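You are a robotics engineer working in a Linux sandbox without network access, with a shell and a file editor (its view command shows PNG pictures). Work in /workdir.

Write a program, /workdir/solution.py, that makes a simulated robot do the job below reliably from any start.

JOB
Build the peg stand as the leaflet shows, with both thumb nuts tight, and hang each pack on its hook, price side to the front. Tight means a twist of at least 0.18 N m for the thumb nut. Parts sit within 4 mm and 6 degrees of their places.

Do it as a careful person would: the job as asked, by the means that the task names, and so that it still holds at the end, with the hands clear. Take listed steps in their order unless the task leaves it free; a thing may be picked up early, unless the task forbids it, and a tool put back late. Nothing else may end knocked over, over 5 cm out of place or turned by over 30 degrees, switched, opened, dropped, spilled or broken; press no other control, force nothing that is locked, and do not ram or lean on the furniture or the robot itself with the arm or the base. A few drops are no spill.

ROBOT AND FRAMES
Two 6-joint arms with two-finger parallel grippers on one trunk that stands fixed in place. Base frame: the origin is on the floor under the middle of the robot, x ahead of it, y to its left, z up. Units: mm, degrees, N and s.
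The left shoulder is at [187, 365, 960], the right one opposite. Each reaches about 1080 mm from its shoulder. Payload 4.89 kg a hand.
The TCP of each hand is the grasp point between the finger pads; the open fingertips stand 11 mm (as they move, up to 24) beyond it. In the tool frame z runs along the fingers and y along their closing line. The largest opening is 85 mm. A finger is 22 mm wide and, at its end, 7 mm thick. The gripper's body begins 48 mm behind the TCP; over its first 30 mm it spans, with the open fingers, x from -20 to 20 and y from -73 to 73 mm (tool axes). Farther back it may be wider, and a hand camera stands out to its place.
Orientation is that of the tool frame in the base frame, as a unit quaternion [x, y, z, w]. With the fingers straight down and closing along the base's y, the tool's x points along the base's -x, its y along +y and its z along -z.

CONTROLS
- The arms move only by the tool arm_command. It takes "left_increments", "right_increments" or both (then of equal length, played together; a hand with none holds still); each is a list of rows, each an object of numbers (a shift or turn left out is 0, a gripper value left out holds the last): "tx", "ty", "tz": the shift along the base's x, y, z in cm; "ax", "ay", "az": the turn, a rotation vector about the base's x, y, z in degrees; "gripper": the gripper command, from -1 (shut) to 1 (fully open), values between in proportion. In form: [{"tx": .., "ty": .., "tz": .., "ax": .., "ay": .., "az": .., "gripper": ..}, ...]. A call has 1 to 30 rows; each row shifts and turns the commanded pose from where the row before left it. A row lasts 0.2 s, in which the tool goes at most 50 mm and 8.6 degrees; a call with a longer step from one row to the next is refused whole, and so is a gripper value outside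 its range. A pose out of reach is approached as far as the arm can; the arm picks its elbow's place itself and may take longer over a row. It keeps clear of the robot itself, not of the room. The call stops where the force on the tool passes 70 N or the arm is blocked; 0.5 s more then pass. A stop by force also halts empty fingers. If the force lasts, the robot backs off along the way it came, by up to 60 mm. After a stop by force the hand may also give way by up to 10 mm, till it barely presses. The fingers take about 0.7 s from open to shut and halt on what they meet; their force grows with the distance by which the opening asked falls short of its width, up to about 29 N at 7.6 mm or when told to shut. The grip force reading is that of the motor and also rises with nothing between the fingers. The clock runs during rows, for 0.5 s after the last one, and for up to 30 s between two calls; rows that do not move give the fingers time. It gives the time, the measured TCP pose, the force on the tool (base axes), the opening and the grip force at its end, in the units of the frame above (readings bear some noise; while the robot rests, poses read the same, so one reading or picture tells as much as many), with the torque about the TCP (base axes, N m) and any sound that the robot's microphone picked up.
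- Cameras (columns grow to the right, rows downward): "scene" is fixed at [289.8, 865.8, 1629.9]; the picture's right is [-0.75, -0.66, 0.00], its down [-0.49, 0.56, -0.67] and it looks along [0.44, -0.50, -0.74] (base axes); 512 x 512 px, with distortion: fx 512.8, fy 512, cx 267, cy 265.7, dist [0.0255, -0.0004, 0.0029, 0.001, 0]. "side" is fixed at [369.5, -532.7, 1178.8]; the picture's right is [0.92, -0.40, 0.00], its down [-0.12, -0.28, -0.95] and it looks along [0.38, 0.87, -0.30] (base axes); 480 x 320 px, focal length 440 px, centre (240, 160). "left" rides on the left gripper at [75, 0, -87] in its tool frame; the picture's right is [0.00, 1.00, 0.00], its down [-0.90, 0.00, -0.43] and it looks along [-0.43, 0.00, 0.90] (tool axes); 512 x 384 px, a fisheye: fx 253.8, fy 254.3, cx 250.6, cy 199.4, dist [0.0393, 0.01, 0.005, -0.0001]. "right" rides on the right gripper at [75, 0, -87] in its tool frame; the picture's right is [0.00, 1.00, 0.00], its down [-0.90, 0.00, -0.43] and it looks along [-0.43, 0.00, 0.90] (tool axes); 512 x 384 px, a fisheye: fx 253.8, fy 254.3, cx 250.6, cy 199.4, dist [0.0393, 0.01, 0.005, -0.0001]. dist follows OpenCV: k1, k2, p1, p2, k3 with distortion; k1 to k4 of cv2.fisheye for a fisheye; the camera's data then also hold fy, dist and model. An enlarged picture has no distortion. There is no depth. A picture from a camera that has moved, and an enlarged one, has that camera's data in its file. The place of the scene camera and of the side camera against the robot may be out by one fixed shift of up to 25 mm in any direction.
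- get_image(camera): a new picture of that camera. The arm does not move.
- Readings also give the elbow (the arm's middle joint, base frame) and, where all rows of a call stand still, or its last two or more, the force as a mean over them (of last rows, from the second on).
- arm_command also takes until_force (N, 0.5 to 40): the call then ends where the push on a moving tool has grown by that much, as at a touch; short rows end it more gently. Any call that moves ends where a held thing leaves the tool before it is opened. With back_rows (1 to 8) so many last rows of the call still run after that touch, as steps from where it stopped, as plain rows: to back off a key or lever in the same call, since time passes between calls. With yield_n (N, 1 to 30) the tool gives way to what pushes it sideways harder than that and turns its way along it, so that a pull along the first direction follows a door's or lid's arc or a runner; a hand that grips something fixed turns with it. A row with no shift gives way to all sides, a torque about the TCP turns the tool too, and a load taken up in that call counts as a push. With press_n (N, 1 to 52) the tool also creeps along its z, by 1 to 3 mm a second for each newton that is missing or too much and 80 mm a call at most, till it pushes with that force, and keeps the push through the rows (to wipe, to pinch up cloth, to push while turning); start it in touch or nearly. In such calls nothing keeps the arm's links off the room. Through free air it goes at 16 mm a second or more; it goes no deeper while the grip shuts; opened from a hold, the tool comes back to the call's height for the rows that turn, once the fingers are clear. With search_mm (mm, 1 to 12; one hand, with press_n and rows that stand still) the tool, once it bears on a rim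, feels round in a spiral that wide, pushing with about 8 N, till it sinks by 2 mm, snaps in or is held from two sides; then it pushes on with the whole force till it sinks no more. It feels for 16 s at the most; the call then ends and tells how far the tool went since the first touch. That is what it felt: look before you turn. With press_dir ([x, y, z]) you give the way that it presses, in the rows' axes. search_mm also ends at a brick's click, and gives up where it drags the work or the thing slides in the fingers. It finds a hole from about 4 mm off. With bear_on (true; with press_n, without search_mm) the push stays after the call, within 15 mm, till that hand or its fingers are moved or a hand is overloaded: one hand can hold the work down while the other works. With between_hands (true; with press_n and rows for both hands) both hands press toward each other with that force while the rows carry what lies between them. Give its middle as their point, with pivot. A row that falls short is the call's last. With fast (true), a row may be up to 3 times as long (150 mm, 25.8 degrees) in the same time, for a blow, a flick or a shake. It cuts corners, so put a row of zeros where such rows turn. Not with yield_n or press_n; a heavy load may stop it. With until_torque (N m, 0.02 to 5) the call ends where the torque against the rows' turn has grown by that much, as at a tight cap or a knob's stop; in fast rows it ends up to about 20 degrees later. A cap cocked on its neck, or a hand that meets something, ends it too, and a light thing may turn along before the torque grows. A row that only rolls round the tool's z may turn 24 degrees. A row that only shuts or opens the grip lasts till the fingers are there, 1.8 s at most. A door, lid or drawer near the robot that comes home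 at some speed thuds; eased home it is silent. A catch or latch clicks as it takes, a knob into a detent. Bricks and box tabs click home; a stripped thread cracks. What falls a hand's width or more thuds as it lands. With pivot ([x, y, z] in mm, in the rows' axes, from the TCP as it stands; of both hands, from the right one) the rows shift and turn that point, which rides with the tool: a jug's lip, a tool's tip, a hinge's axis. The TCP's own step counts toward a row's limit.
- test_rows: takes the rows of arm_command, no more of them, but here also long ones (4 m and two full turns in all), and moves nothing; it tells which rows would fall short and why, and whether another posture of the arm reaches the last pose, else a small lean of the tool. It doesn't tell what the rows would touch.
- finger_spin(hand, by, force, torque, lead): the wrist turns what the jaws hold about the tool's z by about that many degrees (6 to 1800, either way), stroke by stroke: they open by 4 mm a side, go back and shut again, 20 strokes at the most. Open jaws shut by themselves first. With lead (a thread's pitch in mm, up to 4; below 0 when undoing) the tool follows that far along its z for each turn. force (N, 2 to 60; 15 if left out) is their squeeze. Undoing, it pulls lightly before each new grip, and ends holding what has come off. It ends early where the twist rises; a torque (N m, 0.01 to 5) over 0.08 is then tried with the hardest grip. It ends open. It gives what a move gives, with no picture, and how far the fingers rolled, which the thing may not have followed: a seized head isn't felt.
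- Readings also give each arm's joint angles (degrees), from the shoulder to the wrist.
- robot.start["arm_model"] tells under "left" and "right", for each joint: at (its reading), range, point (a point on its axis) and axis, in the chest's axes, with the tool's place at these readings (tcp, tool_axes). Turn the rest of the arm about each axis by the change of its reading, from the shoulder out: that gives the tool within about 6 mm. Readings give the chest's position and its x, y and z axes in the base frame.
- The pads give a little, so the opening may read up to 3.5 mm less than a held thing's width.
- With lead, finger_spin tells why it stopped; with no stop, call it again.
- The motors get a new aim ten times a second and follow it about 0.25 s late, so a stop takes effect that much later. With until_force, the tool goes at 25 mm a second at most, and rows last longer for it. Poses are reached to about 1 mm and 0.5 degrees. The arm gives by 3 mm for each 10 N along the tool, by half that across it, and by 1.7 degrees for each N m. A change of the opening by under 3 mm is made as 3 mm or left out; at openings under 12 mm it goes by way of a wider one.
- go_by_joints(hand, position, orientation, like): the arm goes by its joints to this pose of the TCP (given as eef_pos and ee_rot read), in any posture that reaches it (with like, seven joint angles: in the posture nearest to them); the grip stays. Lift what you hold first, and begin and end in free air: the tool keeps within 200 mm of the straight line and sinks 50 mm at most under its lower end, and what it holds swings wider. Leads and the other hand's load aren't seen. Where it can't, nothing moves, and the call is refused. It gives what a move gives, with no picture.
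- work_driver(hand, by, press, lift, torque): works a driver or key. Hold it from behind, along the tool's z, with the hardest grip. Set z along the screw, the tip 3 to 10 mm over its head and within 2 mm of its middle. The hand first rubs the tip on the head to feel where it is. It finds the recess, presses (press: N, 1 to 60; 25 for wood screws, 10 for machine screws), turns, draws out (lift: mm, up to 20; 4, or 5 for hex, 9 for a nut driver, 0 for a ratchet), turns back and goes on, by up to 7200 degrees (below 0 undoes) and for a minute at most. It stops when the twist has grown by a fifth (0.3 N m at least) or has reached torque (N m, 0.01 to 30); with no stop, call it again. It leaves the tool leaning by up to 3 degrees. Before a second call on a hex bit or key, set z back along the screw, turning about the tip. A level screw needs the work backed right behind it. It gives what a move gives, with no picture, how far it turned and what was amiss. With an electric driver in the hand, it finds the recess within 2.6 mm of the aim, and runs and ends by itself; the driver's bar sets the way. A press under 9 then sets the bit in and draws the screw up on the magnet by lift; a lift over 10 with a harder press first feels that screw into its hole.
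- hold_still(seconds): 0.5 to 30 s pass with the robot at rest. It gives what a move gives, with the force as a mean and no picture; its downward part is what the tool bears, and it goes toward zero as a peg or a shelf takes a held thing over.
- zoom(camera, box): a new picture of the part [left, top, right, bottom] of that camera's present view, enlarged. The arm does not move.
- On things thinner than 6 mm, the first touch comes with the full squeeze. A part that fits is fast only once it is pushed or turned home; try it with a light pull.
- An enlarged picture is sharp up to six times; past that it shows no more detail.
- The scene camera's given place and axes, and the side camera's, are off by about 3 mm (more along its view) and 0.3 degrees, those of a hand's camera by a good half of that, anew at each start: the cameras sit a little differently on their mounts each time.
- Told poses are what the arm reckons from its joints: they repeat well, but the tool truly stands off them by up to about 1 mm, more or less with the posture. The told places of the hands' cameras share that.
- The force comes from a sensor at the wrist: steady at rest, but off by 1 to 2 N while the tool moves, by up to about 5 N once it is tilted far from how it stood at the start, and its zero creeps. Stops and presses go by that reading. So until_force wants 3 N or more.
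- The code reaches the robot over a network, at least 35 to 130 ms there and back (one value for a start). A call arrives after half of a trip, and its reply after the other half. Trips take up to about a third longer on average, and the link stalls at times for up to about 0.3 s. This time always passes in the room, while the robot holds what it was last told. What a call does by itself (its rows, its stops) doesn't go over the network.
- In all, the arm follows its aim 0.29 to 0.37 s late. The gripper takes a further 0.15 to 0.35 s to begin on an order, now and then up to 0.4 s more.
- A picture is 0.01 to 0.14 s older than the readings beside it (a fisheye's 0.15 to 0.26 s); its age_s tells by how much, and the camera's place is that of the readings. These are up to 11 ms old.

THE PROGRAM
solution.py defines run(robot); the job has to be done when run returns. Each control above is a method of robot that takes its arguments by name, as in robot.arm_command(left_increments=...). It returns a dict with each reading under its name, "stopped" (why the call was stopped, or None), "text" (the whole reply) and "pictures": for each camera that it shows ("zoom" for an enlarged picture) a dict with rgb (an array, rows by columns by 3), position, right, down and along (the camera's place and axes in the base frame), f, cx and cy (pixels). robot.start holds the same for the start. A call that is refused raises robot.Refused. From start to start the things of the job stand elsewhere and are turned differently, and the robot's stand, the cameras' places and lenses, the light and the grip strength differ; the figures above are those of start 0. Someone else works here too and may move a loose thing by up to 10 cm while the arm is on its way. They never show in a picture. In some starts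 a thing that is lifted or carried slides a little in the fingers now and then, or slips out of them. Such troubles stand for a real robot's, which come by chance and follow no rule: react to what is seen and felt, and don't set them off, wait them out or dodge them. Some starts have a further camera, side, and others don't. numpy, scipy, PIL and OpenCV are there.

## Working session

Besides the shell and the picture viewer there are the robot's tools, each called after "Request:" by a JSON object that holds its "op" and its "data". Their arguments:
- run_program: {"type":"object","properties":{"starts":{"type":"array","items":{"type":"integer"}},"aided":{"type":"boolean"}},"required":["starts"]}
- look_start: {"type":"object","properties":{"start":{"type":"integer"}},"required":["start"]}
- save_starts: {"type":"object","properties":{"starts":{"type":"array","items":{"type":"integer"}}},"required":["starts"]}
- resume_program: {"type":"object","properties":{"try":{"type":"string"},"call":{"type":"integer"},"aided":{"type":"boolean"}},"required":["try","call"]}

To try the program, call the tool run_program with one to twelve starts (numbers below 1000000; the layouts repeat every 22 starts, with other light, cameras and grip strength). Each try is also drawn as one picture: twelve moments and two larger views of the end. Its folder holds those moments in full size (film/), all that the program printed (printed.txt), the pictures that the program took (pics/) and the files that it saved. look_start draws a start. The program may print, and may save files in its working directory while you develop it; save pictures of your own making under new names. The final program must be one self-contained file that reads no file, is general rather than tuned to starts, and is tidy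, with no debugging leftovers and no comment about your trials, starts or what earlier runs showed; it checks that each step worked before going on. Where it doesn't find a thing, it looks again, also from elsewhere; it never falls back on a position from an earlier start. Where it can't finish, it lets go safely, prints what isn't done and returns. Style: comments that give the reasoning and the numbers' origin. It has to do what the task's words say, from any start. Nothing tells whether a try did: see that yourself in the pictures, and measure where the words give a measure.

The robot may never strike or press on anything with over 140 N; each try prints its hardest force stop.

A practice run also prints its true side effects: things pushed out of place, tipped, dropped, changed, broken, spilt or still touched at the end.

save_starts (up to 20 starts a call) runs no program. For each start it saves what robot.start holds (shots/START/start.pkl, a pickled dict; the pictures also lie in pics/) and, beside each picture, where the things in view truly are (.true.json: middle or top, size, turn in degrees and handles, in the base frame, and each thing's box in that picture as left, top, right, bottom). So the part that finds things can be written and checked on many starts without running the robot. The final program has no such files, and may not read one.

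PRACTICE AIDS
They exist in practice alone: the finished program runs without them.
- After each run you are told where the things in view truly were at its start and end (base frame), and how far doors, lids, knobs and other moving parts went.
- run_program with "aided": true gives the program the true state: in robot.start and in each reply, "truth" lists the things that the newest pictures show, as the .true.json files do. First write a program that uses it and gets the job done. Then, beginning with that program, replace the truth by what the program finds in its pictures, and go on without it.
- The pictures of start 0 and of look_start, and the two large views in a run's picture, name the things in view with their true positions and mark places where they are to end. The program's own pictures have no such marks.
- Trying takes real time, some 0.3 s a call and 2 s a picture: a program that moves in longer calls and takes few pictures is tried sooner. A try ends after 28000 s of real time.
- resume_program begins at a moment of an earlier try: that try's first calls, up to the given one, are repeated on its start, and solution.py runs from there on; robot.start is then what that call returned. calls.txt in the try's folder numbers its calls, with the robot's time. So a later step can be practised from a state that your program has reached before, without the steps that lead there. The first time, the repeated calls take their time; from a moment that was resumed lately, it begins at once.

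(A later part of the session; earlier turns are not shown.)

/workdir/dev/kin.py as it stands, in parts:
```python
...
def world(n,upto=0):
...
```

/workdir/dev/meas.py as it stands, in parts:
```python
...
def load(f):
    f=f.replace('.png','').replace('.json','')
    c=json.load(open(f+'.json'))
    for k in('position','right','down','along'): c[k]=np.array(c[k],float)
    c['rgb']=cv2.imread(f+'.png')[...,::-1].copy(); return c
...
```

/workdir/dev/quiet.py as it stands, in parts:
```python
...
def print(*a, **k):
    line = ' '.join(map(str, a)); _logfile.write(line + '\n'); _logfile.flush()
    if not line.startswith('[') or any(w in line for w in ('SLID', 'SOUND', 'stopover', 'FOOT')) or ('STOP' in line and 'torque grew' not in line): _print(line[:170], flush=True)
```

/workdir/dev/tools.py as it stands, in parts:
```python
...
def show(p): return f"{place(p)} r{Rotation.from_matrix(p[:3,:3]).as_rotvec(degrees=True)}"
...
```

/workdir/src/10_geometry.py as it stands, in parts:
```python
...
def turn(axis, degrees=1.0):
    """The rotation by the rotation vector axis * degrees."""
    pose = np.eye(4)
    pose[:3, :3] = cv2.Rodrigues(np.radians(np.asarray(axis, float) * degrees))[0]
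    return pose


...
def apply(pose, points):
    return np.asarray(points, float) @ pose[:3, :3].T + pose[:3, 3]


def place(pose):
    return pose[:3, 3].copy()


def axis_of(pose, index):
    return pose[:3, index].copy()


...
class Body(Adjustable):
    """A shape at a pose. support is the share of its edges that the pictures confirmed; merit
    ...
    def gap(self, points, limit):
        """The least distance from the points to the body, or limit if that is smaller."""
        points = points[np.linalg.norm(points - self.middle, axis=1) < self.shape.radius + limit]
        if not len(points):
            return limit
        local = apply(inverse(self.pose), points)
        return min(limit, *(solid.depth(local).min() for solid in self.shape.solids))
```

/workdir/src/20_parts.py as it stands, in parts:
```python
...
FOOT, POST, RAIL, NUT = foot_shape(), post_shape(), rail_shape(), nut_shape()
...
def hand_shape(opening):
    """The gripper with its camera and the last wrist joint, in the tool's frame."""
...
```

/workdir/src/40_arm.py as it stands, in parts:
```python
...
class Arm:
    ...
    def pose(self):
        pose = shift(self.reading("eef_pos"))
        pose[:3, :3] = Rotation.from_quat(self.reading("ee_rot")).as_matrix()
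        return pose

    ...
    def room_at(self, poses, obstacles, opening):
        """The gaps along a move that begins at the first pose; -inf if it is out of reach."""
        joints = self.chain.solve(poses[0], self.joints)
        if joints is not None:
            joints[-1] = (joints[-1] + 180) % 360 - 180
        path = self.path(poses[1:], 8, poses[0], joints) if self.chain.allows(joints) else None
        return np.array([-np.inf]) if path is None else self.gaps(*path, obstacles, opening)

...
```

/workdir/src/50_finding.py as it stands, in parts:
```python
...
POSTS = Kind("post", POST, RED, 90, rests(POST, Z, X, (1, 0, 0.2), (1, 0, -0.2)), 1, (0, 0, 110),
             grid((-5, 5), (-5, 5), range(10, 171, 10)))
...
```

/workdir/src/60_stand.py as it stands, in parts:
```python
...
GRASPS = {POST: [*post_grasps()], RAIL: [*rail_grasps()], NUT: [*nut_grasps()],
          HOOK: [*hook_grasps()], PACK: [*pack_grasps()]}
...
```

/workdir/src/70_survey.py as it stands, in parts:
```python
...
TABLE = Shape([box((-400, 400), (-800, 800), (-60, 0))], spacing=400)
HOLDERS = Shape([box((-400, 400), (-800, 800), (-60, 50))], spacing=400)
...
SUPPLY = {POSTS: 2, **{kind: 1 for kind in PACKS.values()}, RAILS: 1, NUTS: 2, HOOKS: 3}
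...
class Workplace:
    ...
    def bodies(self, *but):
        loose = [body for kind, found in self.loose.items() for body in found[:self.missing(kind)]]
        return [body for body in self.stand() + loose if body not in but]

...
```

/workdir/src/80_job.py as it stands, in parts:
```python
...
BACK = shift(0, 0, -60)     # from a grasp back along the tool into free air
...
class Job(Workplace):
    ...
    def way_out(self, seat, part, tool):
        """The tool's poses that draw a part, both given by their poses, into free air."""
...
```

Request:
{"op": "run_program", "data": {"starts": [3,22,2,7], "aided": true}}

```text
start 3: the program ran to its end; ended at 989 s after 445 calls; force stops 0; side effects: none; picture: runs/025_start3/film.png
truly, at the start (base frame, mm): stand post middle [710.0, 700.0, 854.0], turned -90.0 degrees; stand post middle [710.0, 610.0, 854.0], turned -90.0 degrees; notched rail middle [671.0, 371.0, 761.0], turned -116.0 degrees; display hook middle [861.0, 745.0, 781.0], turned -90.0 degrees; tea infuser pack middle [855.0, 68.0, 805.0], turned -90.0 degrees; display hook middle [861.0, 670.0, 781.0], turned -90.0 degrees; bottle stopper pack middle [855.0, -19.0, 805.0], turned -90.0 degrees; display hook middle [861.0, 595.0, 781.0], turned -90.0 degrees; oil pourer pack middle [855.0, 155.0, 805.0], turned -90.0 degrees; thumb nut middle [715.0, 130.0, 758.0], turned -90.0 degrees; thumb nut middle [715.0, 45.0, 758.0], turned -90.0 degrees; tea towel middle [773.0, -147.0, 780.0], its own corners [[745.0, -114.0, 745.0], [868.0, -192.0, 745.0], [837.0, -108.0, 745.0], [672.0, -121.0, 745.0]], 17% lying open; brown work board middle [795.0, 370.0, 764.0], turned -90.0 degrees; stand foot middle [823.0,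 370.0, 769.0], turned -90.0 degrees; blue towel tub middle [790.0, -165.0, 767.0], turned -90.0 degrees
truly, at the end (base frame, mm): stand post middle [860.0, 240.0, 860.0], turned -92.0 degrees; stand post middle [860.0, 500.0, 860.0], turned -92.0 degrees; notched rail middle [860.0, 370.0, 942.0], turned -90.0 degrees; display hook middle [826.0, 295.0, 943.0], turned -90.0 degrees; tea infuser pack middle [826.0, 445.0, 886.0], turned -90.0 degrees; display hook middle [826.0, 370.0, 943.0], turned -90.0 degrees; bottle stopper pack middle [826.0, 369.0, 886.0], turned -90.0 degrees; display hook middle [827.0, 445.0, 943.0], turned -90.0 degrees; oil pourer pack middle [827.0, 295.0, 886.0], turned -90.0 degrees; thumb nut middle [860.0, 500.0, 964.0], turned -117.0 degrees; thumb nut middle [860.0, 240.0, 964.0], turned -110.0 degrees
[94 189s] in hand SLID [ 0.4 -0.3 -0.4] 0.66 [-1.2  0.1  0.1] 0.72 [859.6 239.1 925.1] m0.00 s0.72 t1/0 err[0.6 0.1 1.7]
[97 192s] in hand SLID [ 0.4 -0.   0. ] 0.74 [ 0.3  1.7 -0.3] 0.79 [858.8 238.9 903.4] m0.00 s0.79 t0/1 err[-0.2 -0.1  0.1]
[191 413s] STOP the twist at the wrist rose to the torque asked for
[192 427s] STOP the twist at the wrist rose to the torque asked for
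[263 597s] STOP the twist at the wrist rose to the torque asked for
[264 611s] STOP the twist at the wrist rose to the torque asked for
The stand is built and the packs are hung.

start 22: the program ran to its end; ended at 444 s after 138 calls; force stops 0; side effects: none; picture: runs/025_start22/film.png
truly, at the start (base frame, mm): stand post middle [710.0, 700.0, 854.0], turned -90.0 degrees; stand post middle [710.0, 610.0, 854.0], turned -90.0 degrees; notched rail middle [704.0, 438.0, 761.0], turned 93.0 degrees; display hook middle [861.0, 745.0, 781.0], turned -90.0 degrees; tea infuser pack middle [855.0, 68.0, 805.0], turned -90.0 degrees; display hook middle [861.0, 670.0, 781.0], turned -90.0 degrees; bottle stopper pack middle [855.0, -19.0, 805.0], turned -90.0 degrees; display hook middle [861.0, 595.0, 781.0], turned -90.0 degrees; oil pourer pack middle [855.0, 155.0, 805.0], turned -90.0 degrees; thumb nut middle [715.0, 130.0, 758.0], turned -90.0 degrees; thumb nut middle [715.0, 45.0, 758.0], turned -90.0 degrees; tea towel middle [773.0, -147.0, 780.0], its own corners [[745.0, -114.0, 745.0], [868.0, -192.0, 745.0], [837.0, -108.0, 745.0], [672.0, -121.0, 745.0]], 17% lying open; blue towel tub middle [790.0, -165.0, 767.0], turned -90.0 degrees; brown work board middle [795.0, 370.0, 764.0], turned -90.0 degrees; stand foot middle [823.0, 370.0, 769.0], turned -90.0 degrees
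truly, at the end (base frame, mm): stand post middle [710.0, 700.0, 854.0], turned -90.0 degrees; stand post middle [934.0, 447.0, 759.0], turned -153.0 degrees; notched rail middle [704.0, 438.0, 761.0], turned 93.0 degrees; display hook middle [861.0, 745.0, 781.0], turned -90.0 degrees; tea infuser pack middle [855.0, 68.0, 805.0], turned -90.0 degrees; display hook middle [861.0, 670.0, 781.0], turned -90.0 degrees; bottle stopper pack middle [855.0, -19.0, 805.0], turned -90.0 degrees; display hook middle [861.0, 595.0, 781.0], turned -90.0 degrees; oil pourer pack middle [855.0, 155.0, 805.0], turned -90.0 degrees; thumb nut middle [715.0, 130.0, 758.0], turned -90.0 degrees; thumb nut middle [715.0, 45.0, 758.0], turned -90.0 degrees
[62 130s] STOP stopped in row 8 (left hand): the held thing left the tool; the commanded pose is now the measured one
left post: a move stopped in row 8 (left hand): the held thing left the tool; the commanded pose is now the measured one
left post: the hand cannot take the post as it lies
left post: the hand cannot take the post as it lies
left post: the hand cannot take the post as it lies
left post: the hand cannot take the post as it lies
left post: the hand cannot take the post as it lies
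right post: the hand cannot take the post as it lies
right post: the hand cannot take the post as it lies
right post: the hand cannot take the post as it lies
right post: the hand cannot take the post as it lies
right post: the hand cannot take the post as it lies
right post: the hand cannot take the post as it lies
Not done: left post, right post, rail, left thumb nut, right thumb nut, left hook, middle hook, right hook, orange pack, green pack, blue pack

start 2: the program ran to its end; ended at 1016 s after 446 calls; force stops 0; side effects: none; picture: runs/025_start2/film.png
truly, at the start (base frame, mm): stand post middle [710.0, 700.0, 854.0], turned -90.0 degrees; stand post middle [710.0, 610.0, 854.0], turned -90.0 degrees; notched rail middle [731.0, 362.0, 761.0], turned 92.0 degrees; display hook middle [861.0, 745.0, 781.0], turned -90.0 degrees; tea infuser pack middle [855.0, 68.0, 805.0], turned -90.0 degrees; display hook middle [861.0, 670.0, 781.0], turned -90.0 degrees; bottle stopper pack middle [855.0, -19.0, 805.0], turned -90.0 degrees; display hook middle [861.0, 595.0, 781.0], turned -90.0 degrees; oil pourer pack middle [855.0, 155.0, 805.0], turned -90.0 degrees; thumb nut middle [715.0, 130.0, 758.0], turned -90.0 degrees; thumb nut middle [710.0, 64.0, 758.0], turned 40.0 degrees; tea towel middle [773.0, -147.0, 780.0], its own corners [[745.0, -114.0, 745.0], [868.0, -192.0, 745.0], [837.0, -108.0, 745.0], [672.0, -121.0, 745.0]], 17% lying open; blue towel tub middle [790.0, -165.0, 767.0], turned -90.0 degrees
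truly, at the end (base frame, mm): stand post middle [860.0, 240.0, 860.0], turned -91.0 degrees; stand post middle [860.0, 500.0, 860.0], turned -91.0 degrees; notched rail middle [860.0, 370.0, 942.0], turned -90.0 degrees; display hook middle [826.0, 295.0, 943.0], turned -90.0 degrees; tea infuser pack middle [826.0, 444.0, 886.0], turned -90.0 degrees; display hook middle [826.0, 370.0, 943.0], turned -90.0 degrees; bottle stopper pack middle [826.0, 370.0, 886.0], turned -90.0 degrees; display hook middle [826.0, 444.0, 943.0], turned -90.0 degrees; oil pourer pack middle [826.0, 295.0, 886.0], turned -90.0 degrees; thumb nut middle [860.0, 500.0, 964.0], turned -108.0 degrees; thumb nut middle [860.0, 241.0, 964.0], turned 22.0 degrees
[192 428s] STOP the twist at the wrist rose to the torque asked for
[193 443s] STOP the twist at the wrist rose to the torque asked for
[264 616s] STOP the twist at the wrist rose to the torque asked for
[265 630s] STOP the twist at the wrist rose to the torque asked for
The stand is built and the packs are hung.

start 7: the program ran to its end; ended at 1062 s after 471 calls; force stops 0; side effects: none; picture: runs/025_start7/film.png
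truly, at the start (base frame, mm): stand post middle [710.0, 700.0, 854.0], turned -90.0 degrees; stand post middle [710.0, 610.0, 854.0], turned -90.0 degrees; notched rail middle [726.0, 434.0, 761.0], turned 90.0 degrees; display hook middle [861.0, 745.0, 781.0], turned -90.0 degrees; tea infuser pack middle [855.0, 68.0, 805.0], turned -90.0 degrees; display hook middle [861.0, 670.0, 781.0], turned -90.0 degrees; bottle stopper pack middle [855.0, -19.0, 805.0], turned -90.0 degrees; display hook middle [861.0, 595.0, 781.0], turned -90.0 degrees; oil pourer pack middle [855.0, 155.0, 805.0], turned -90.0 degrees; thumb nut middle [715.0, 130.0, 758.0], turned -90.0 degrees; thumb nut middle [715.0, 45.0, 758.0], turned -90.0 degrees; tea towel middle [773.0, -147.0, 780.0], its own corners [[745.0, -114.0, 745.0], [868.0, -192.0, 745.0], [837.0, -108.0, 745.0], [672.0, -121.0, 745.0]], 17% lying open; blue towel tub middle [790.0, -165.0, 767.0], turned -90.0 degrees
truly, at the end (base frame, mm): stand post middle [860.0, 240.0, 860.0], turned -92.0 degrees; stand post middle [860.0, 500.0, 860.0], turned -92.0 degrees; notched rail middle [860.0, 370.0, 942.0], turned 90.0 degrees; display hook middle [826.0, 295.0, 943.0], turned -90.0 degrees; tea infuser pack middle [826.0, 445.0, 886.0], turned -90.0 degrees; display hook middle [826.0, 370.0, 943.0], turned -90.0 degrees; bottle stopper pack middle [825.0, 370.0, 886.0], turned -90.0 degrees; display hook middle [826.0, 445.0, 943.0], turned -90.0 degrees; oil pourer pack middle [827.0, 295.0, 886.0], turned -90.0 degrees; thumb nut middle [860.0, 500.0, 964.0], turned -131.0 degrees; thumb nut middle [860.0, 240.0, 964.0], turned -111.0 degrees
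[191 412s] STOP the twist at the wrist rose to the torque asked for
[192 427s] STOP the twist at the wrist rose to the torque asked for
[263 594s] STOP the twist at the wrist rose to the torque asked for
[264 607s] STOP the twist at the wrist rose to the torque asked for
right thumb nut: the right thumb nut is not down on the rail
[289 669s] STOP the twist at the wrist rose to the torque asked for
[290 683s] STOP the twist at the wrist rose to the torque asked for
The stand is built and the packs are hung.
```

View /workdir/runs/025_start22/film.png

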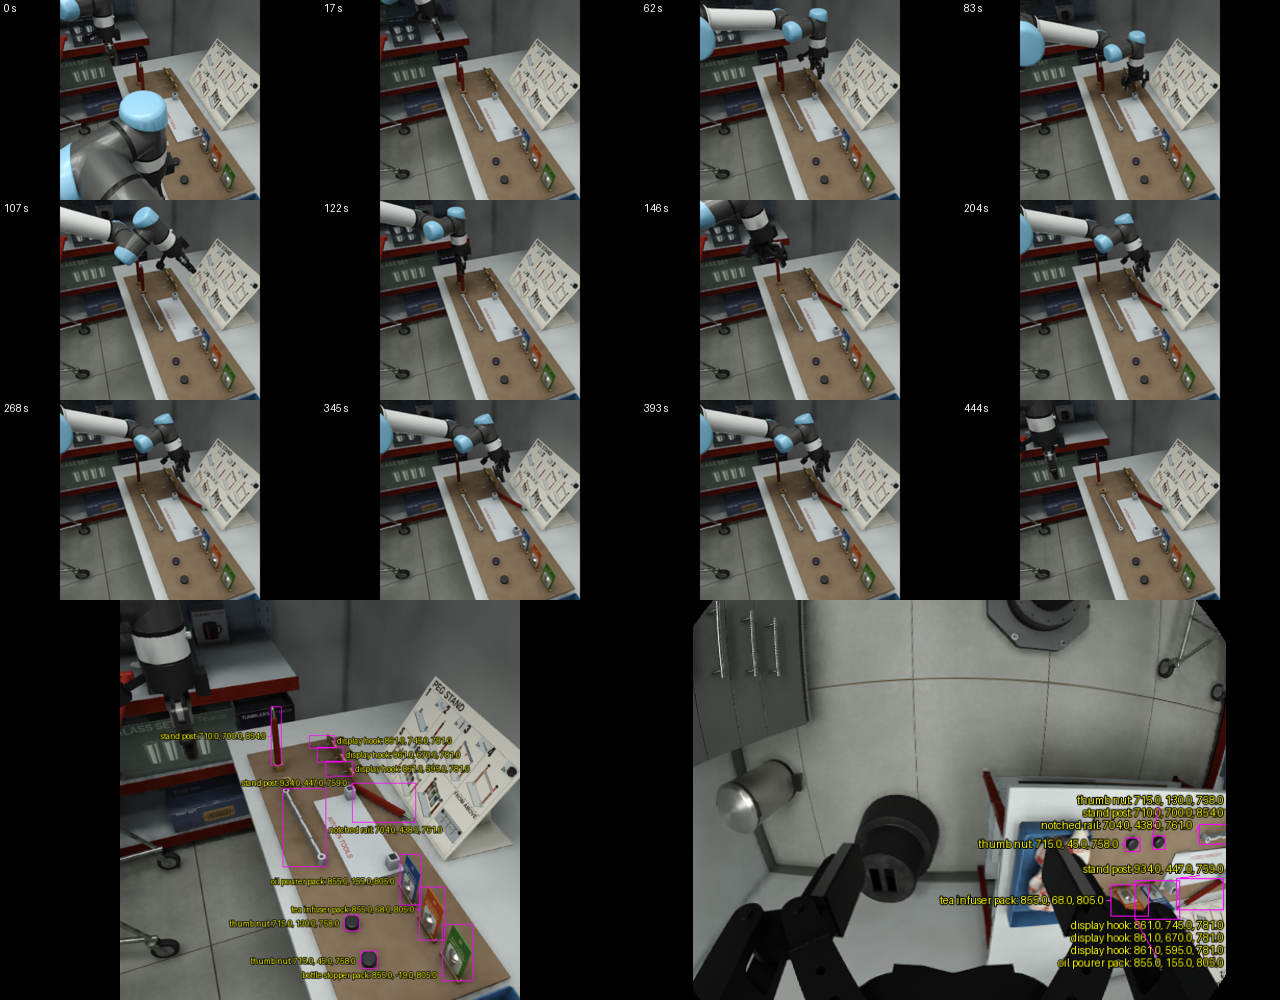

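```bash
cd /workdir && cat runs/025_start22/log.txt | cut -c1-260 | sed -n 1,70p; ls runs/025_start22 | head -80
```

```text
[22 28s] foot [858.7 370.  747.4]r[0. 0. 0.] 0.77 board [793.7 370.  872.4] [155. 430. 125.]
[22 28s] stock post  [708.1 700.3 852.6] m0.61 s0.65 t0/0 err[-1.9  0.3 -0.8]; [707.4 610.8 854.2] m0.58 s0.65 t0/0 err[-2.6  0.8  0.9];
[22 28s] stock orange pack  [854.3  68.1 806.3] m0.77 s0.80 t2/0 err[-0.7  0.1  1.3];
[22 28s] stock green pack  [854.3 -18.9 806.1] m0.78 s0.82 t2/0 err[-0.7  0.1  1.1];
[22 28s] stock blue pack  [854.1 155.2 806.2] m0.73 s0.78 t2/0 err[-0.9  0.2  1.2]; [813.9 -58.1 807.4] m0.25 s0.26 t5/0 err[-41.1 -39.1   2.4];
[22 28s] stock rail  [702.6 438.  761. ] m0.85 s0.86 t0/0 err[-1.4  0.  -0. ];
[22 28s] stock thumb nut  [713.5 130.3 756.5] m0.72 s0.73 t0/0 err[-1.5  0.3 -0.5]; [713.4  45.5 756.7] m0.66 s0.67 t0/0 err[-1.6  0.5 -0.3];
[22 28s] stock hook  [862.7 670.7 773.8] m0.63 s0.65 t0/1 err[ 1.7  0.7 -7.2]; [860.3 594.8 780.7] m0.59 s0.59 t1/1 err[-0.7 -0.2 -0.3]; [863.  746.  777.3] m0.43 s0.45 t0/1 err[ 2.   1.  -3.7]; [894.8 631.2 796.6] m0.33 s0.44 t1/1 err[33.8 36.2 15.6]; [893.6 
[48 103s] calibrated 13 [859.4 369.5 748.8]r[0. 0. 0.] 0.65 [-1.3  0.3 -1. ]r[-0.2  0.1 -0.1]
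[51 107s] order [(('orange', 'green', 'blue'), 0.54), (('green', 'blue', 'orange'), 0.07)]
[51 107s] checkpoint
[55 114s]    settle post [0.64]
[55 114s] examined post [709.1 609.3 854.1] m0.64 s0.68 t0/0 err[-0.9 -0.7  0.7]
[55 114s] plan  1 0.07 0 [859.4 499.5 754.8]r[0. 0. 0.]
[57 118s] hover 0.74 [709.1 609.4 854. ] m0.00 s0.69 t0/0 err[-0.9 -0.6  0.6]
[60 124s] gripped 15.90 [709.3 609.7 917.6]r[  -0.3 -179.8    0.5]
[62 130s] STOP stopped in row 8 (left hand): the held thing left the tool; the commanded pose is now the measured one
left post: a move stopped in row 8 (left hand): the held thing left the tool; the commanded pose is now the measured one
[63 131s] recover [857.1 498.8 986.7]r[  0.4 179.7   0.4] 0.00 True [([710, 700, 854], -90.0, 0), ([934, 447, 759], -153.0, 90)]
[64 132s] checkpoint
[82 153s] stock post STRAY [934.1 447.  758.6] m0.67 s0.69 t90/90 err[ 0.4 -0.5 -0.4]; [709.3 699.5 854.5] m0.67 s0.70 t0/0 err[-0.7 -0.5  1.2];
[82 153s] stock orange pack  [854.1  66.7 805.3] m0.75 s0.78 t2/0 err[-0.9 -1.3  0.3];
[82 153s] stock green pack  [856.1 -20.7 807.6] m0.84 s0.87 t2/0 err[ 1.1 -1.7  2.6];
[82 153s] stock blue pack  [855.  153.8 809.2] m0.72 s0.77 t2/0 err[-0.  -1.2  4.2]; [829.5 -73.1 801.5] m0.34 s0.36 t1/0 err[-25.5 -54.1  -3.5];
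[82 153s] stock rail  [703.2 437.  763. ] m0.86 s0.86 t0/0 err[-0.8 -1.   2. ];
[82 153s] stock thumb nut  [714.4 128.8 758.2] m0.70 s0.71 t0/0 err[-0.6 -1.2  1.2]; [714.4  43.9 758.4] m0.70 s0.72 t0/0 err[-0.6 -1.1  1.4];
[82 153s] stock hook  [861.4 595.6 781.2] m0.57 s0.58 t2/1 err[0.4 0.6 0.2]; [862.4 669.3 782.6] m0.53 s0.57 t1/1 err[ 1.4 -0.7  1.6]; [864.5 745.  781. ] m0.46 s0.48 t1/1 err[3.5 0.  0. ];
[86 190s]    settle post [0.71]
[86 190s]    settle post [0.7, 0.7]
[86 190s]    settle post [0.39, 0.63]
[86 190s]    settle post [0.41, 0.7]
[86 190s]    settle post [0.29, 0.41]
[86 190s]    settle post [0.25, 0.66]
[86 190s]    settle post [0.19, 0.31]
[86 190s]    settle post [0.19, 0.5]
[86 190s]    settle post [0.14, 0.2]
[86 190s]    settle post [0.21, 0.25]
[86 190s]    settle post [0.17, 0.29]
[86 190s] examined post [932.9 447.  759.3] m0.71 s0.72 t89/90 err[-0.8 -0.5  0.3]
left post: the hand cannot take the post as it lies
[87 204s] recover [901.3 474.9 921.5]r[ 53.3 146.8 -11.4] 84.70 False [([710, 700, 854], -90.0, 0), ([934, 447, 759], -153.0, 90)]
[87 204s] checkpoint
[91 212s]    settle post [0.7]
[91 212s]    settle post [0.7, 0.68]
[91 212s]    settle post [0.44, 0.7]
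[91 212s]    settle post [0.39, 0.63]
[91 212s]    settle post [0.14, 0.28]
[91 212s]    settle post [0.17, 0.22]
[91 212s]    settle post [0.31, 0.7]
[91 212s]    settle post [0.22, 0.21]
[91 212s]    settle post [0.29, 0.58]
[91 212s]    settle post [0.3, 0.7]
[91 212s]    settle post [0.28, 0.37]
[91 212s] examined post [932.9 447.  759.1] m0.70 s0.71 t89/90 err[-0.8 -0.6  0.1]
left post: the hand cannot take the post as it lies
[92 225s] recover [900.3 475.5 921.9]r[ 53.4 146.5 -11.8] 84.70 False [([710, 700, 854], -90.0, 0), ([934, 447, 759], -153.0, 90)]
[92 225s] checkpoint
[96 233s]    settle post [0.73]
[96 233s]    settle post [0.72, 0.72]
[96 233s]    settle post [0.45, 0.73]
[96 233s]    settle post [0.4, 0.68]
[96 233s]    settle post [0.28, 0.47]
[96 233s]    settle post [0.27, 0.68]
[96 233s]    settle post [0.22, 0.3]
[96 233s]    settle post [0.22, 0.26]
[96 233s]    settle post [0.34, 0.71]
[96 233s]    settle post [0.14, 0.14]
[96 233s]    settle post [0.19, 0.31]
[96 233s] examined post [932.9 447.2 758.7] m0.73 s0.74 t89/90 err[-0.8 -0.4 -0.3]
left post: the hand cannot take the post as it lies
calls.txt
film
film.png
log.txt
o0022_survey.jpg
o0022_survey.pkl
o0055_inspect.jpg
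o0055_inspect.pkl
o0057_hover.jpg
o0057_hover.pkl
o0082_survey.jpg
o0082_survey.pkl
o0086_inspect.jpg
o0086_inspect.pkl
o0091_inspect.jpg
o0091_inspect.pkl
o0096_inspect.jpg
o0096_inspect.pkl
o0101_inspect.jpg
o0101_inspect.pkl
o0106_inspect.jpg
o0106_inspect.pkl
o0111_inspect.jpg
o0111_inspect.pkl
o0116_inspect.jpg
o0116_inspect.pkl
o0121_inspect.jpg
o0121_inspect.pkl
o0126_inspect.jpg
o0126_inspect.pkl
o0131_inspect.jpg
o0131_inspect.pkl
o0136_inspect.jpg
o0136_inspect.pkl
pics
printed.txt
solution.py
state0051.pkl
state0064.pkl
state0087.pkl
state0092.pkl
state0097.pkl
state0102.pkl
state0107.pkl
state0112.pkl
state0117.pkl
state0122.pkl
state0127.pkl
state0132.pkl
state0137.pkl
```

```bash
cd /workdir && grep -n -B12 -A14 'not down on the rail' runs/025_start7/log.txt | cut -c1-260
```

```text
89-[241 527s] stroke 30.00 -164.70 [860.1 240.5 989.8] [ 0.1  0.3 -0.1] 38.8
90-[245 538s] stroke 29.10 -165.00 [860.5 240.3 988. ] [-0.9  3.1  0. ] 38.6
91-[249 548s] stroke 29.70 -165.10 [860.6 240.2 987.4] [0.  1.2 2.8] 39.0
92-[253 558s] stroke 30.00 -164.60 [860.2 240.5 985.4] [-0.2  0.   0.3] 38.8
93-[257 569s] stroke 29.10 -165.20 [860.3 240.5 984. ] [-0.2  0.1  0.6] 38.9
94-[261 578s] STOP stopped in row 10 (left hand): the torque grew by the amount asked; the commanded pose is now the measured one
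95-[261 578s] stroke 29.70 -18.00 [859.9 240.5 983.3] [-0.6  0.8  0.2] 39.0
96-[263 594s] STOP the twist at the wrist rose to the torque asked for
97-[263 594s] twisted -36.10 44.00
98-[264 607s] STOP the twist at the wrist rose to the torque asked for
99-[269 617s]    settle thumb nut [0.61, 0.49]
100-[269 617s] check right thumb nut False [-3.2 -0.1 -6.4  0.   0.   0. ] [859.4 240.9 964.6] m0.61 s0.66 t0/0 err[-0.6  0.9  1.6]
101:right thumb nut: the right thumb nut is not down on the rail
102-[270 619s] recover [ 844.4  256.5 1085.5]r[ 53.2 146.5 -11.8] 44.00 False [([860, 500, 964], -131.0, 0), ([860, 240, 964], -111.0, 0)]
103-[270 619s] checkpoint
104-[274 626s]    settle post [0.6]
105-[274 626s] check right post True [-0.3 -0.2 -0.1  0.  -0.1 -2.8] [859.4 240.6 860.7] m0.60 s0.77 t0/0 err[-0.6  0.6  1.4]
106-[278 634s]    settle rail [0.72, 0.59]
107-[278 634s] check rail True [ 0.6  0.   0.3  0.  -0.5 -0.1] [859.6 370.6 943.8] m0.72 s0.79 t0/0 err[-0.4  0.6  1.8]
108-[282 642s]    settle thumb nut [0.63, 0.5]
109-[282 642s] check right thumb nut True [ 0.3  0.4 -6.4 -0.   0.   0.2] [859.6 240.9 964.6] m0.63 s0.67 t0/0 err[-0.4  0.9  1.6]
110-[287 653s] STOP stopped in row 2 (left hand): the torque grew by the amount asked; the commanded pose is now the measured one
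111-[287 653s] stroke 29.70 163.90 [859.9 240.7 983.7] [-1.  -0.2 -0.3] 38.8
112-[289 669s] STOP the twist at the wrist rose to the torque asked for
113-[289 669s] twisted 148.00 45.10
114-[290 683s] STOP the twist at the wrist rose to the torque asked for
115-[295 693s]    settle thumb nut [0.65, 0.51]
```

```bash
cd /workdir && cat dev/kin.py; cat dev/tools.py
```

```text
# kinematic stand-in for the robot: checks planning and routes without vision
exec(open('/workdir/dev/tools.py').read())
import time
def trace(e):
    if not isinstance(e,Trouble): raise e
def checkpoint(j): pass
def fallen(s): return ''
LOG=[]
def log(*a):
    if a[0]=='plan': LOG.append(f"{a[1][:4]}g{a[2]}/{a[3]:.0f}")
class Fake:
    class Refused(Exception): pass
    def __init__(s,n):
        s.start={k:v for k,v in pickle.load(open(f'/workdir/shots/{n}/start.pkl','rb')).items() if k!='pictures'}; s.r=dict(s.start); s.job=None; s.rows=0
    def arm_command(s,**kw):
        for arm in (s.job.arm,s.job.helper):
            rows=kw.get(arm.side+'_increments')
            if not rows: continue
            pose,j=arm.pose,arm.joints
            for r in rows:
                g=lambda *k:np.array([r.get(x,0) for x in k]); p=place(pose)+10*g('tx','ty','tz'); pose=turn(g('ax','ay','az'))@pose; pose[:3,3]=p
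                j=arm.chain.solve(pose,j); s.rows+=1
                assert j is not None
                if 'gripper' in r: s.r[arm.side+'_width']=max((r['gripper']+1)*42.5, arm.grasp.width if arm.grasp else 0)
            J=np.array(s.r[arm.side+'_joint angles'],float); J[arm.chain.used]=j
            s.r.update({arm.side+'_eef_pos':place(pose),arm.side+'_ee_rot':Rotation.from_matrix(pose[:3,:3]).as_quat(),arm.side+'_joint angles':J})
        return dict(s.r,stopped=None)
Arm.look=lambda *a:None
def fit(*a,**k): return 1
class KJob(Job):
    def survey(s): return []
    def locate(s,seat):
        b=s.loose[seat.kind][0] if seat.kind in s.strays else min(s.loose[seat.kind],key=lambda b:distance(b.pose,seat.where()))
        s.loose[seat.kind].remove(b); s.loose[seat.kind].insert(0,b); return b,s.inspect(b)
    def check(s,seat): s.inspect(seat.part); seat.stale=False; return seat.holds(seat.part)
    def measure_load(s,m): pass
    def call_helper(s):
        poses=[s.foot.pose@vantage((-30,0,150),az,p,a) for a,p,az in itertools.product((400,480),(55,40),(45,70))]
        if not s.watch(s.helper,s.arm.held,poses): raise Trouble('no helper place')
        LOG.append('h%d'%np.argmin([distance(p,s.helper.pose) for p in poses]))
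    def lower_into(s,seat,way):
        s.travel(s.holding_at(way[0])); s.call_helper(); s.arm.move(s.holding_at(way[-1]))
    def set_down(s,way): s.travel(s.holding_at(way[0])); s.arm.move(s.holding_at(way[-1]))
    def tighten(s,seat): seat.part.pose=raised(seat.where(),-NUT_TRAVEL)
def world(n,upto=0):
    f=Fake(n); j=f.job=KJob(f); j.foot=Body(FOOT,shift(860,370,749)); j.seats=plan_stand(j.foot,('orange','green','blue'))
    B=lambda k,*p:Body(k.shape,shift(*p))
    j.loose={POSTS:[B(POSTS,710,610,749),B(POSTS,710,700,749)],RAILS:[B(RAILS,690,420,749)],NUTS:[B(NUTS,715,130,749),B(NUTS,715,45,749)],
      HOOKS:[B(HOOKS,895,y,789) for y in (595,670,745)],**{PACKS[c]:[B(PACKS[c],855,y,849)] for c,y in (('blue',155),('orange',68),('green',-19))}}
    for s in j.seats[:upto]:
        s.part=Body(s.kind.shape,raised(s.where(),-NUT_TRAVEL*(s.kind is NUTS))); s.done=True; j.loose[s.kind].pop(0)
    j.park(j.helper); j.park(j.arm)
    return j
def attempt_seat(j,seat):
    LOG.clear(); t=time.time()
    try: j.fill(seat); r='ok'
    except Trouble as e: r='FAIL '+str(e)
    return f"{r} {' '.join(LOG)} {time.time()-t:.0f}s"
if __name__=='__main__':
    if sys.argv[1]=='nominal':
        for n in sys.argv[2:]:
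            j=world(n); print(n,*[attempt_seat(j,s)+' |' for s in j.seats],flush=True)
    else:   # seat indices, count, seed
        rng=np.random.default_rng(int(sys.argv[3]))
        for i in range(int(sys.argv[2])):
            k=int(rng.choice([int(v) for v in sys.argv[1].split(',')])); j=world(rng.integers(12),k); seat=j.seats[k]; kind=seat.kind
            rests_={POST:rests(POST,X),RAIL:rests(RAIL,Z,-Z,X),NUT:rests(NUT,Z,-Z,-Z,X),HOOK:HOOKS.rests[1:],PACK:rests(PACK,-X,X,-X,X,Y,-Y)}[kind.shape]
            src=j.loose[kind].pop(0)
            for _ in range(999):
                ri=rng.integers(len(rests_)); p=place(src.pose)+rng.uniform(0,1)*(place(seat.where())-place(src.pose))+rng.normal(0,50,3)-(30,0,0)
                pose=shift(*p[:2],749)@turn(Z,rng.uniform(0,360))@rests_[ri]
                if j.foot.gap(apply(pose,kind.shape.skin),1)<0.5: pose=raised(pose,6.2)
                if 640<p[0]<920 and all(o.gap(apply(pose,kind.shape.skin),1)>0.1 for o in j.bodies()): break
            j.loose[kind].insert(0,Body(kind.shape,pose)); j.strays.add(kind)
            print(i,seat.name,'rest',ri,p[:2].astype(int),'z',axis_of(pose,2).round(1),attempt_seat(j,seat),flush=True)
import json,glob,sys,os
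_src=''.join(open(f).read() for f in sorted(glob.glob('/workdir/src/*.py')))
exec(compile(_src,'src','exec'),globals())
np.set_printoptions(precision=2,suppress=True,linewidth=170)
def loadpic(f):
    f=f.replace('.png','').replace('.json','')
    c=json.load(open(f+'.json')); c['rgb']=cv2.imread(f+'.png')[...,::-1].copy(); return c
MOUNT_T=frame((75,0,-87),(-0.4312,0,0.9023),np.array([-0.9023,0,-0.4312]))
def loadview(f,mount=None,opening=None):
    v=View(loadpic(f),mount or Mount()); v.name=f
    v.tool=v.told@inverse(MOUNT_T)
    if opening is not None: v.blockers=[Body(hand_shape(opening),v.tool)]
    return v
def overlay(v,bodies,k=1.5,gamma=0.65,others=()):
    im=cv2.resize((255*(v.rgb/255.)**gamma).astype(np.uint8),None,fx=k,fy=k,interpolation=cv2.INTER_CUBIC)
    for b in bodies:
        loc,n=v.edges(b,[o for o in (*bodies,*others) if o is not b],6)
        for p in v.project(apply(b.pose,loc)):
            cv2.circle(im,tuple(np.round(((p+.5)*k-.5)*16).astype(int)),12,(0,255,0),-1,cv2.LINE_AA,4)
    return im
def sheet(ims,out,cols=3):
    h=max(i.shape[0] for i in ims);w=max(i.shape[1] for i in ims); rows=-(-len(ims)//cols)
    M=np.zeros((h*rows,w*cols,3),np.uint8)
    for k,i in enumerate(ims): M[k//cols*h:k//cols*h+i.shape[0],k%cols*w:k%cols*w+i.shape[1]]=i
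    cv2.imwrite(out,M[...,::-1])
def show(p): return f"{place(p)} r{Rotation.from_matrix(p[:3,:3]).as_rotvec(degrees=True)}"
def calib010(s):
    fs=sorted(glob.glob(f'/workdir/runs/010_start{s}/pics/*_zoom.png'))
    m=Mount(); V=[loadview(f,m,85) for f in fs[3:16]]
    foot=Body(FOOT,shift(860,370,749),(2,2,2,.2,.2,1)); fit(V,[foot],[m],reach=14)
    return m,foot,fs
def wire(v,body,im,k=1,col=(255,255,0)):
    for so in body.shape.solids:
        c=np.array(list(itertools.product((-1,1),repeat=3)))
        for i in range(8):
            for j in range(i):
                if np.abs(c[i]-c[j]).sum()==2:
                    pts=apply(body.pose@so.pose,np.linspace(c[i],c[j],8)*so.half)
                    if (apply(inverse(v.pose),pts)[:,2]<5).any(): continue
                    p=((v.project(pts)+.5)*k-.5)
                    cv2.polylines(im,[np.round(p*16).astype(np.int32)],False,col,1,cv2.LINE_AA,4)
    return im
def survey011(s):
    fs=sorted(glob.glob(f'/workdir/runs/011_start{s}/pics/*_zoom.png')); m=Mount()
    V=[loadview(f,m,85) for f in fs]
    T=json.load(open(f'/workdir/runs/011_start{s}/truth.json'))
    return m,V,T
def setgrey(m,V):
    sh,px=V[0].pixels_of(apply(shift(860,370,749),grid(range(-50,10,5),range(-100,101,10),[6])))
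    g=np.median(V[0].rgb[px],axis=0); m.grey=g/g.mean()
def log(*a): pass
def snap(*a): pass
def err(*a): return ''
import pickle
SH=dict(post=POST,rail=RAIL,nut=NUT,hook=HOOK,pack=PACK,foot=FOOT)
def unpack(t):
    b=Body(SH[t[0]] if t[0] in SH else hand_shape(t[0]),t[1],t[3],t[4]); b.guess=t[2]; return b
@functools.lru_cache(None)
def picindex(d): return [(f,json.load(open(f))) for f in sorted(glob.glob(d+'/pics/*.json'))]
def replay(f):
    """views, bodies, others, truth of a snap() pickle"""
    S=pickle.load(open(f.replace('.jpg','.pkl'),'rb')); V=[]; d=os.path.dirname(f)
    for told,focal,mp,grey,bl in S['views']:
        c=[g for g,j in picindex(d) if 'position' in j and np.abs(np.array(j['position'])-told[:3,3]).max()<.02 and abs(j['f']-focal[0])<.5 and np.abs(np.array(j['along'])-told[:3,2]).max()<2e-3]
        m=Mount(); m.pose=mp; m.grey=grey; v=View(loadpic(c[-1]),m,[unpack(b) for b in bl]); v.name=c[-1]; V.append(v)
    return V,[unpack(b) for b in S['bodies']],[unpack(b) for b in S['others']],S['truth']
def terr(b,T):
    nm=[k for k in SH if SH[k] is b.shape][0]; c=[np.array(t['centre']) for t in T or [] if nm in t['name'].split()]
    return b.middle-min(c,key=lambda c:np.linalg.norm(c-b.middle)) if c else None
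def tilt(b): return angle_between(b.pose[:3,2],Z)
def near(b,T):
    nm=[k for k in SH if SH[k] is b.shape][0]; c=[t for t in T or [] if nm in t['name'].split() and 'centre' in t]
    return min(c,key=lambda t:np.linalg.norm(np.array(t['centre'])-b.middle)) if c else None
def kind_of(t):
    n=t['name']
    for w,k in (('post',POSTS),('rail',RAILS),('nut',NUTS),('hook',HOOKS),('infuser',PACKS['orange']),('stopper',PACKS['green']),('pourer',PACKS['blue'])):
        if w in n.split(): return k
def verdict(b,T):
    t=near(b,T); e=np.linalg.norm(b.middle-t['centre']); return f"m{getattr(b,'merit',0):.2f} e{e:.1f} t{tilt(b):.0f}/{t['tilt']}"
def votes(v,b,O,k=1.0):
    im=cv2.resize((255*(v.rgb/255.)**.65).astype(np.uint8),None,fx=k,fy=k,interpolation=cv2.INTER_CUBIC)
    loc,n=v.edges(b,O,6); px=v.project(apply(b.pose,loc)); miss,clear=nearest_edges(v,px,n,1.5)
    unsure=.5+.3/v.pixel_size(b.middle); w=clear*(np.abs(miss)<.5+1.3*unsure)
    for p,c in zip(px,w): cv2.circle(im,tuple(np.round(((p+.5)*k-.5)*16).astype(int)),18,(int(255*(1-min(c,1))),int(255*min(c,1)),0),-1,cv2.LINE_AA,4)
    print(len(w),w.mean().round(2),end=' | ')
    return im
```

View /workdir/runs/025_start22/o0086_inspect.jpg

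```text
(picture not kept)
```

```bash
cd /workdir && cat > dev/t19.py <<'E'
import sys
exec(open('/workdir/dev/kin.py').read().split("if __name__")[0])
st=pickle.load(open(sys.argv[1],'rb'))
j=world(0); K={k.name:k for k in SUPPLY}
j.loose={K[n]:[Body(K[n].shape,p) for p,m in bs] for n,bs in st['loose'].items()}
body=j.loose[POSTS][0]; print(show(body.pose), body.pose[:3,:3])
arm=j.arm; seat=j.seats[0]
holders, obstacles = Body(HOLDERS, j.foot.pose), [Body(TABLE, j.foot.pose), *j.bodies(body)]
for gi,grasp in enumerate(GRASPS[POST]):
    for spin in range(0,360,90):
        tool=body.pose@turn(Z,spin)@grasp.pose
        if tool[2,2]>-0.3: continue
        hand=hand_shape(grasp.opening).skin
        move=[tool@BACK,tool,*j.way_out(seat,body.pose,tool)]
        print(gi,spin,place(tool).round(),axis_of(tool,2).round(2),'gap',min(o.gap(apply(tool,hand),2) for o in obstacles).round(1) if 0 else round(float(min(o.gap(apply(tool,hand),2) for o in obstacles)),1),
          'hold',round(float(holders.gap(apply(tool@BACK,hand),2)),1),'room',arm.room_at(move,obstacles,grasp.opening).min().round(1), [arm.room_at([p],obstacles,grasp.opening).min().round(1) for p in move])
E
OMP_NUM_THREADS=1 python3 dev/t19.py runs/025_start22/state0087.pkl
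```

```text
[885.69 540.65 758.25] r[ 91.4  -38.76  76.52] [[ 0.26 -0.85  0.45]
 [ 0.14 -0.43 -0.89]
 [ 0.95  0.3   0.01]]
2 0 [945. 436. 780.] [-0.5   0.53 -0.68] gap -0.0 hold -9.1 room -inf [np.float64(-inf), np.float64(-inf), np.float64(-inf), np.float64(-inf)]
3 0 [945. 436. 780.] [-0.5   0.53 -0.68] gap -0.0 hold -9.1 room -inf [np.float64(-inf), np.float64(-inf), np.float64(-inf), np.float64(-inf)]
4 0 [940. 448. 781.] [-0.43  0.25 -0.87] gap 0.2 hold 2.0 room -inf [np.float64(-inf), np.float64(-inf), np.float64(-inf), np.float64(-inf)]
5 0 [940. 448. 781.] [-0.43  0.25 -0.87] gap 0.2 hold 2.0 room -inf [np.float64(-inf), np.float64(-inf), np.float64(-inf), np.float64(-inf)]
6 0 [934. 459. 779.] [-0.26 -0.14 -0.95] gap 0.0 hold 2.0 room -inf [np.float64(-inf), np.float64(-inf), np.float64(-inf), np.float64(-inf)]
7 0 [934. 459. 779.] [-0.26 -0.14 -0.95] gap 0.0 hold 2.0 room -inf [np.float64(-inf), np.float64(-inf), np.float64(-inf), np.float64(-inf)]
8 0 [929. 470. 781.] [-0.05 -0.51 -0.86] gap -0.1 hold 1.6 room -0.1 [np.float64(20.0), np.float64(-0.1), np.float64(19.9), np.float64(20.0)]
9 0 [929. 470. 781.] [-0.05 -0.51 -0.86] gap -0.1 hold 1.6 room -0.1 [np.float64(20.0), np.float64(-0.1), np.float64(19.9), np.float64(20.0)]
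10 0 [941. 448. 785.] [-0.43  0.25 -0.87] gap 2.0 hold 2.0 room -inf [np.float64(-inf), np.float64(-inf), np.float64(-inf), np.float64(-inf)]
11 0 [941. 448. 785.] [-0.43  0.25 -0.87] gap 2.0 hold 2.0 room -inf [np.float64(-inf), np.float64(-inf), np.float64(-inf), np.float64(-inf)]
12 0 [935. 459. 783.] [-0.26 -0.14 -0.95] gap 2.0 hold 2.0 room -inf [np.float64(-inf), np.float64(-inf), np.float64(-inf), np.float64(-inf)]
13 0 [935. 459. 783.] [-0.26 -0.14 -0.95] gap 2.0 hold 2.0 room -inf [np.float64(-inf), np.float64(-inf), np.float64(-inf), np.float64(-inf)]
14 0 [932. 463. 779.] [-0.5   0.53 -0.68] gap -0.3 hold -9.4 room -inf [np.float64(-inf), np.float64(-inf), np.float64(-inf), np.float64(-inf)]
15 0 [932. 463. 779.] [-0.5   0.53 -0.68] gap -0.3 hold -9.4 room -inf [np.float64(-inf), np.float64(-inf), np.float64(-inf), np.float64(-inf)]
16 0 [927. 475. 781.] [-0.43  0.25 -0.87] gap -0.1 hold 2.0 room -inf [np.float64(-inf), np.float64(-inf), np.float64(-inf), np.float64(-inf)]
17 0 [927. 475. 781.] [-0.43  0.25 -0.87] gap -0.1 hold 2.0 room -inf [np.float64(-inf), np.float64(-inf), np.float64(-inf), np.float64(-inf)]
18 0 [920. 486. 778.] [-0.26 -0.14 -0.95] gap -0.3 hold 2.0 room -inf [np.float64(-inf), np.float64(-inf), np.float64(-inf), np.float64(-inf)]
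19 0 [920. 486. 778.] [-0.26 -0.14 -0.95] gap -0.3 hold 2.0 room -inf [np.float64(-inf), np.float64(-inf), np.float64(-inf), np.float64(-inf)]
20 0 [915. 497. 781.] [-0.05 -0.51 -0.86] gap -0.4 hold 1.3 room -0.4 [np.float64(20.0), np.float64(-0.4), np.float64(14.2), np.float64(20.0)]
21 0 [915. 497. 781.] [-0.05 -0.51 -0.86] gap -0.4 hold 1.3 room -0.4 [np.float64(20.0), np.float64(-0.4), np.float64(14.2), np.float64(20.0)]
22 0 [928. 475. 785.] [-0.43  0.25 -0.87] gap 2.0 hold 2.0 room -inf [np.float64(-inf), np.float64(-inf), np.float64(-inf), np.float64(-inf)]
23 0 [928. 475. 785.] [-0.43  0.25 -0.87] gap 2.0 hold 2.0 room -inf [np.float64(-inf), np.float64(-inf), np.float64(-inf), np.float64(-inf)]
24 0 [921. 486. 782.] [-0.26 -0.14 -0.95] gap 2.0 hold 2.0 room -inf [np.float64(-inf), np.float64(-inf), np.float64(-inf), np.float64(-inf)]
25 0 [921. 486. 782.] [-0.26 -0.14 -0.95] gap 2.0 hold 2.0 room -inf [np.float64(-inf), np.float64(-inf), np.float64(-inf), np.float64(-inf)]
26 0 [959. 410. 780.] [-0.5   0.53 -0.68] gap 0.3 hold -8.8 room -inf [np.float64(-inf), np.float64(-inf), np.float64(-inf), np.float64(-inf)]
27 0 [959. 410. 780.] [-0.5   0.53 -0.68] gap 0.3 hold -8.8 room -inf [np.float64(-inf), np.float64(-inf), np.float64(-inf), np.float64(-inf)]
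28 0 [954. 421. 781.] [-0.43  0.25 -0.87] gap 0.5 hold 2.0 room -inf [np.float64(-inf), np.float64(-inf), np.float64(-inf), np.float64(-inf)]
29 0 [954. 421. 781.] [-0.43  0.25 -0.87] gap 0.5 hold 2.0 room -inf [np.float64(-inf), np.float64(-inf), np.float64(-inf), np.float64(-inf)]
30 0 [947. 432. 779.] [-0.26 -0.14 -0.95] gap 0.3 hold 2.0 room -inf [np.float64(-inf), np.float64(-inf), np.float64(-inf), np.float64(-inf)]
31 0 [947. 432. 779.] [-0.26 -0.14 -0.95] gap 0.3 hold 2.0 room -inf [np.float64(-inf), np.float64(-inf), np.float64(-inf), np.float64(-inf)]
32 0 [942. 443. 781.] [-0.05 -0.51 -0.86] gap 0.2 hold 1.9 room -inf [np.float64(-inf), np.float64(0.2), np.float64(20.0), np.float64(-inf)]
33 0 [942. 443. 781.] [-0.05 -0.51 -0.86] gap 0.2 hold 1.9 room -inf [np.float64(-inf), np.float64(0.2), np.float64(20.0), np.float64(-inf)]
34 0 [955. 422. 785.] [-0.43  0.25 -0.87] gap 2.0 hold 2.0 room -inf [np.float64(-inf), np.float64(-inf), np.float64(-inf), np.float64(-inf)]
35 0 [955. 422. 785.] [-0.43  0.25 -0.87] gap 2.0 hold 2.0 room -inf [np.float64(-inf), np.float64(-inf), np.float64(-inf), np.float64(-inf)]
36 0 [948. 433. 783.] [-0.26 -0.14 -0.95] gap 2.0 hold 2.0 room -inf [np.float64(-inf), np.float64(-inf), np.float64(-inf), np.float64(-inf)]
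37 0 [948. 433. 783.] [-0.26 -0.14 -0.95] gap 2.0 hold 2.0 room -inf [np.float64(-inf), np.float64(-inf), np.float64(-inf), np.float64(-inf)]
```

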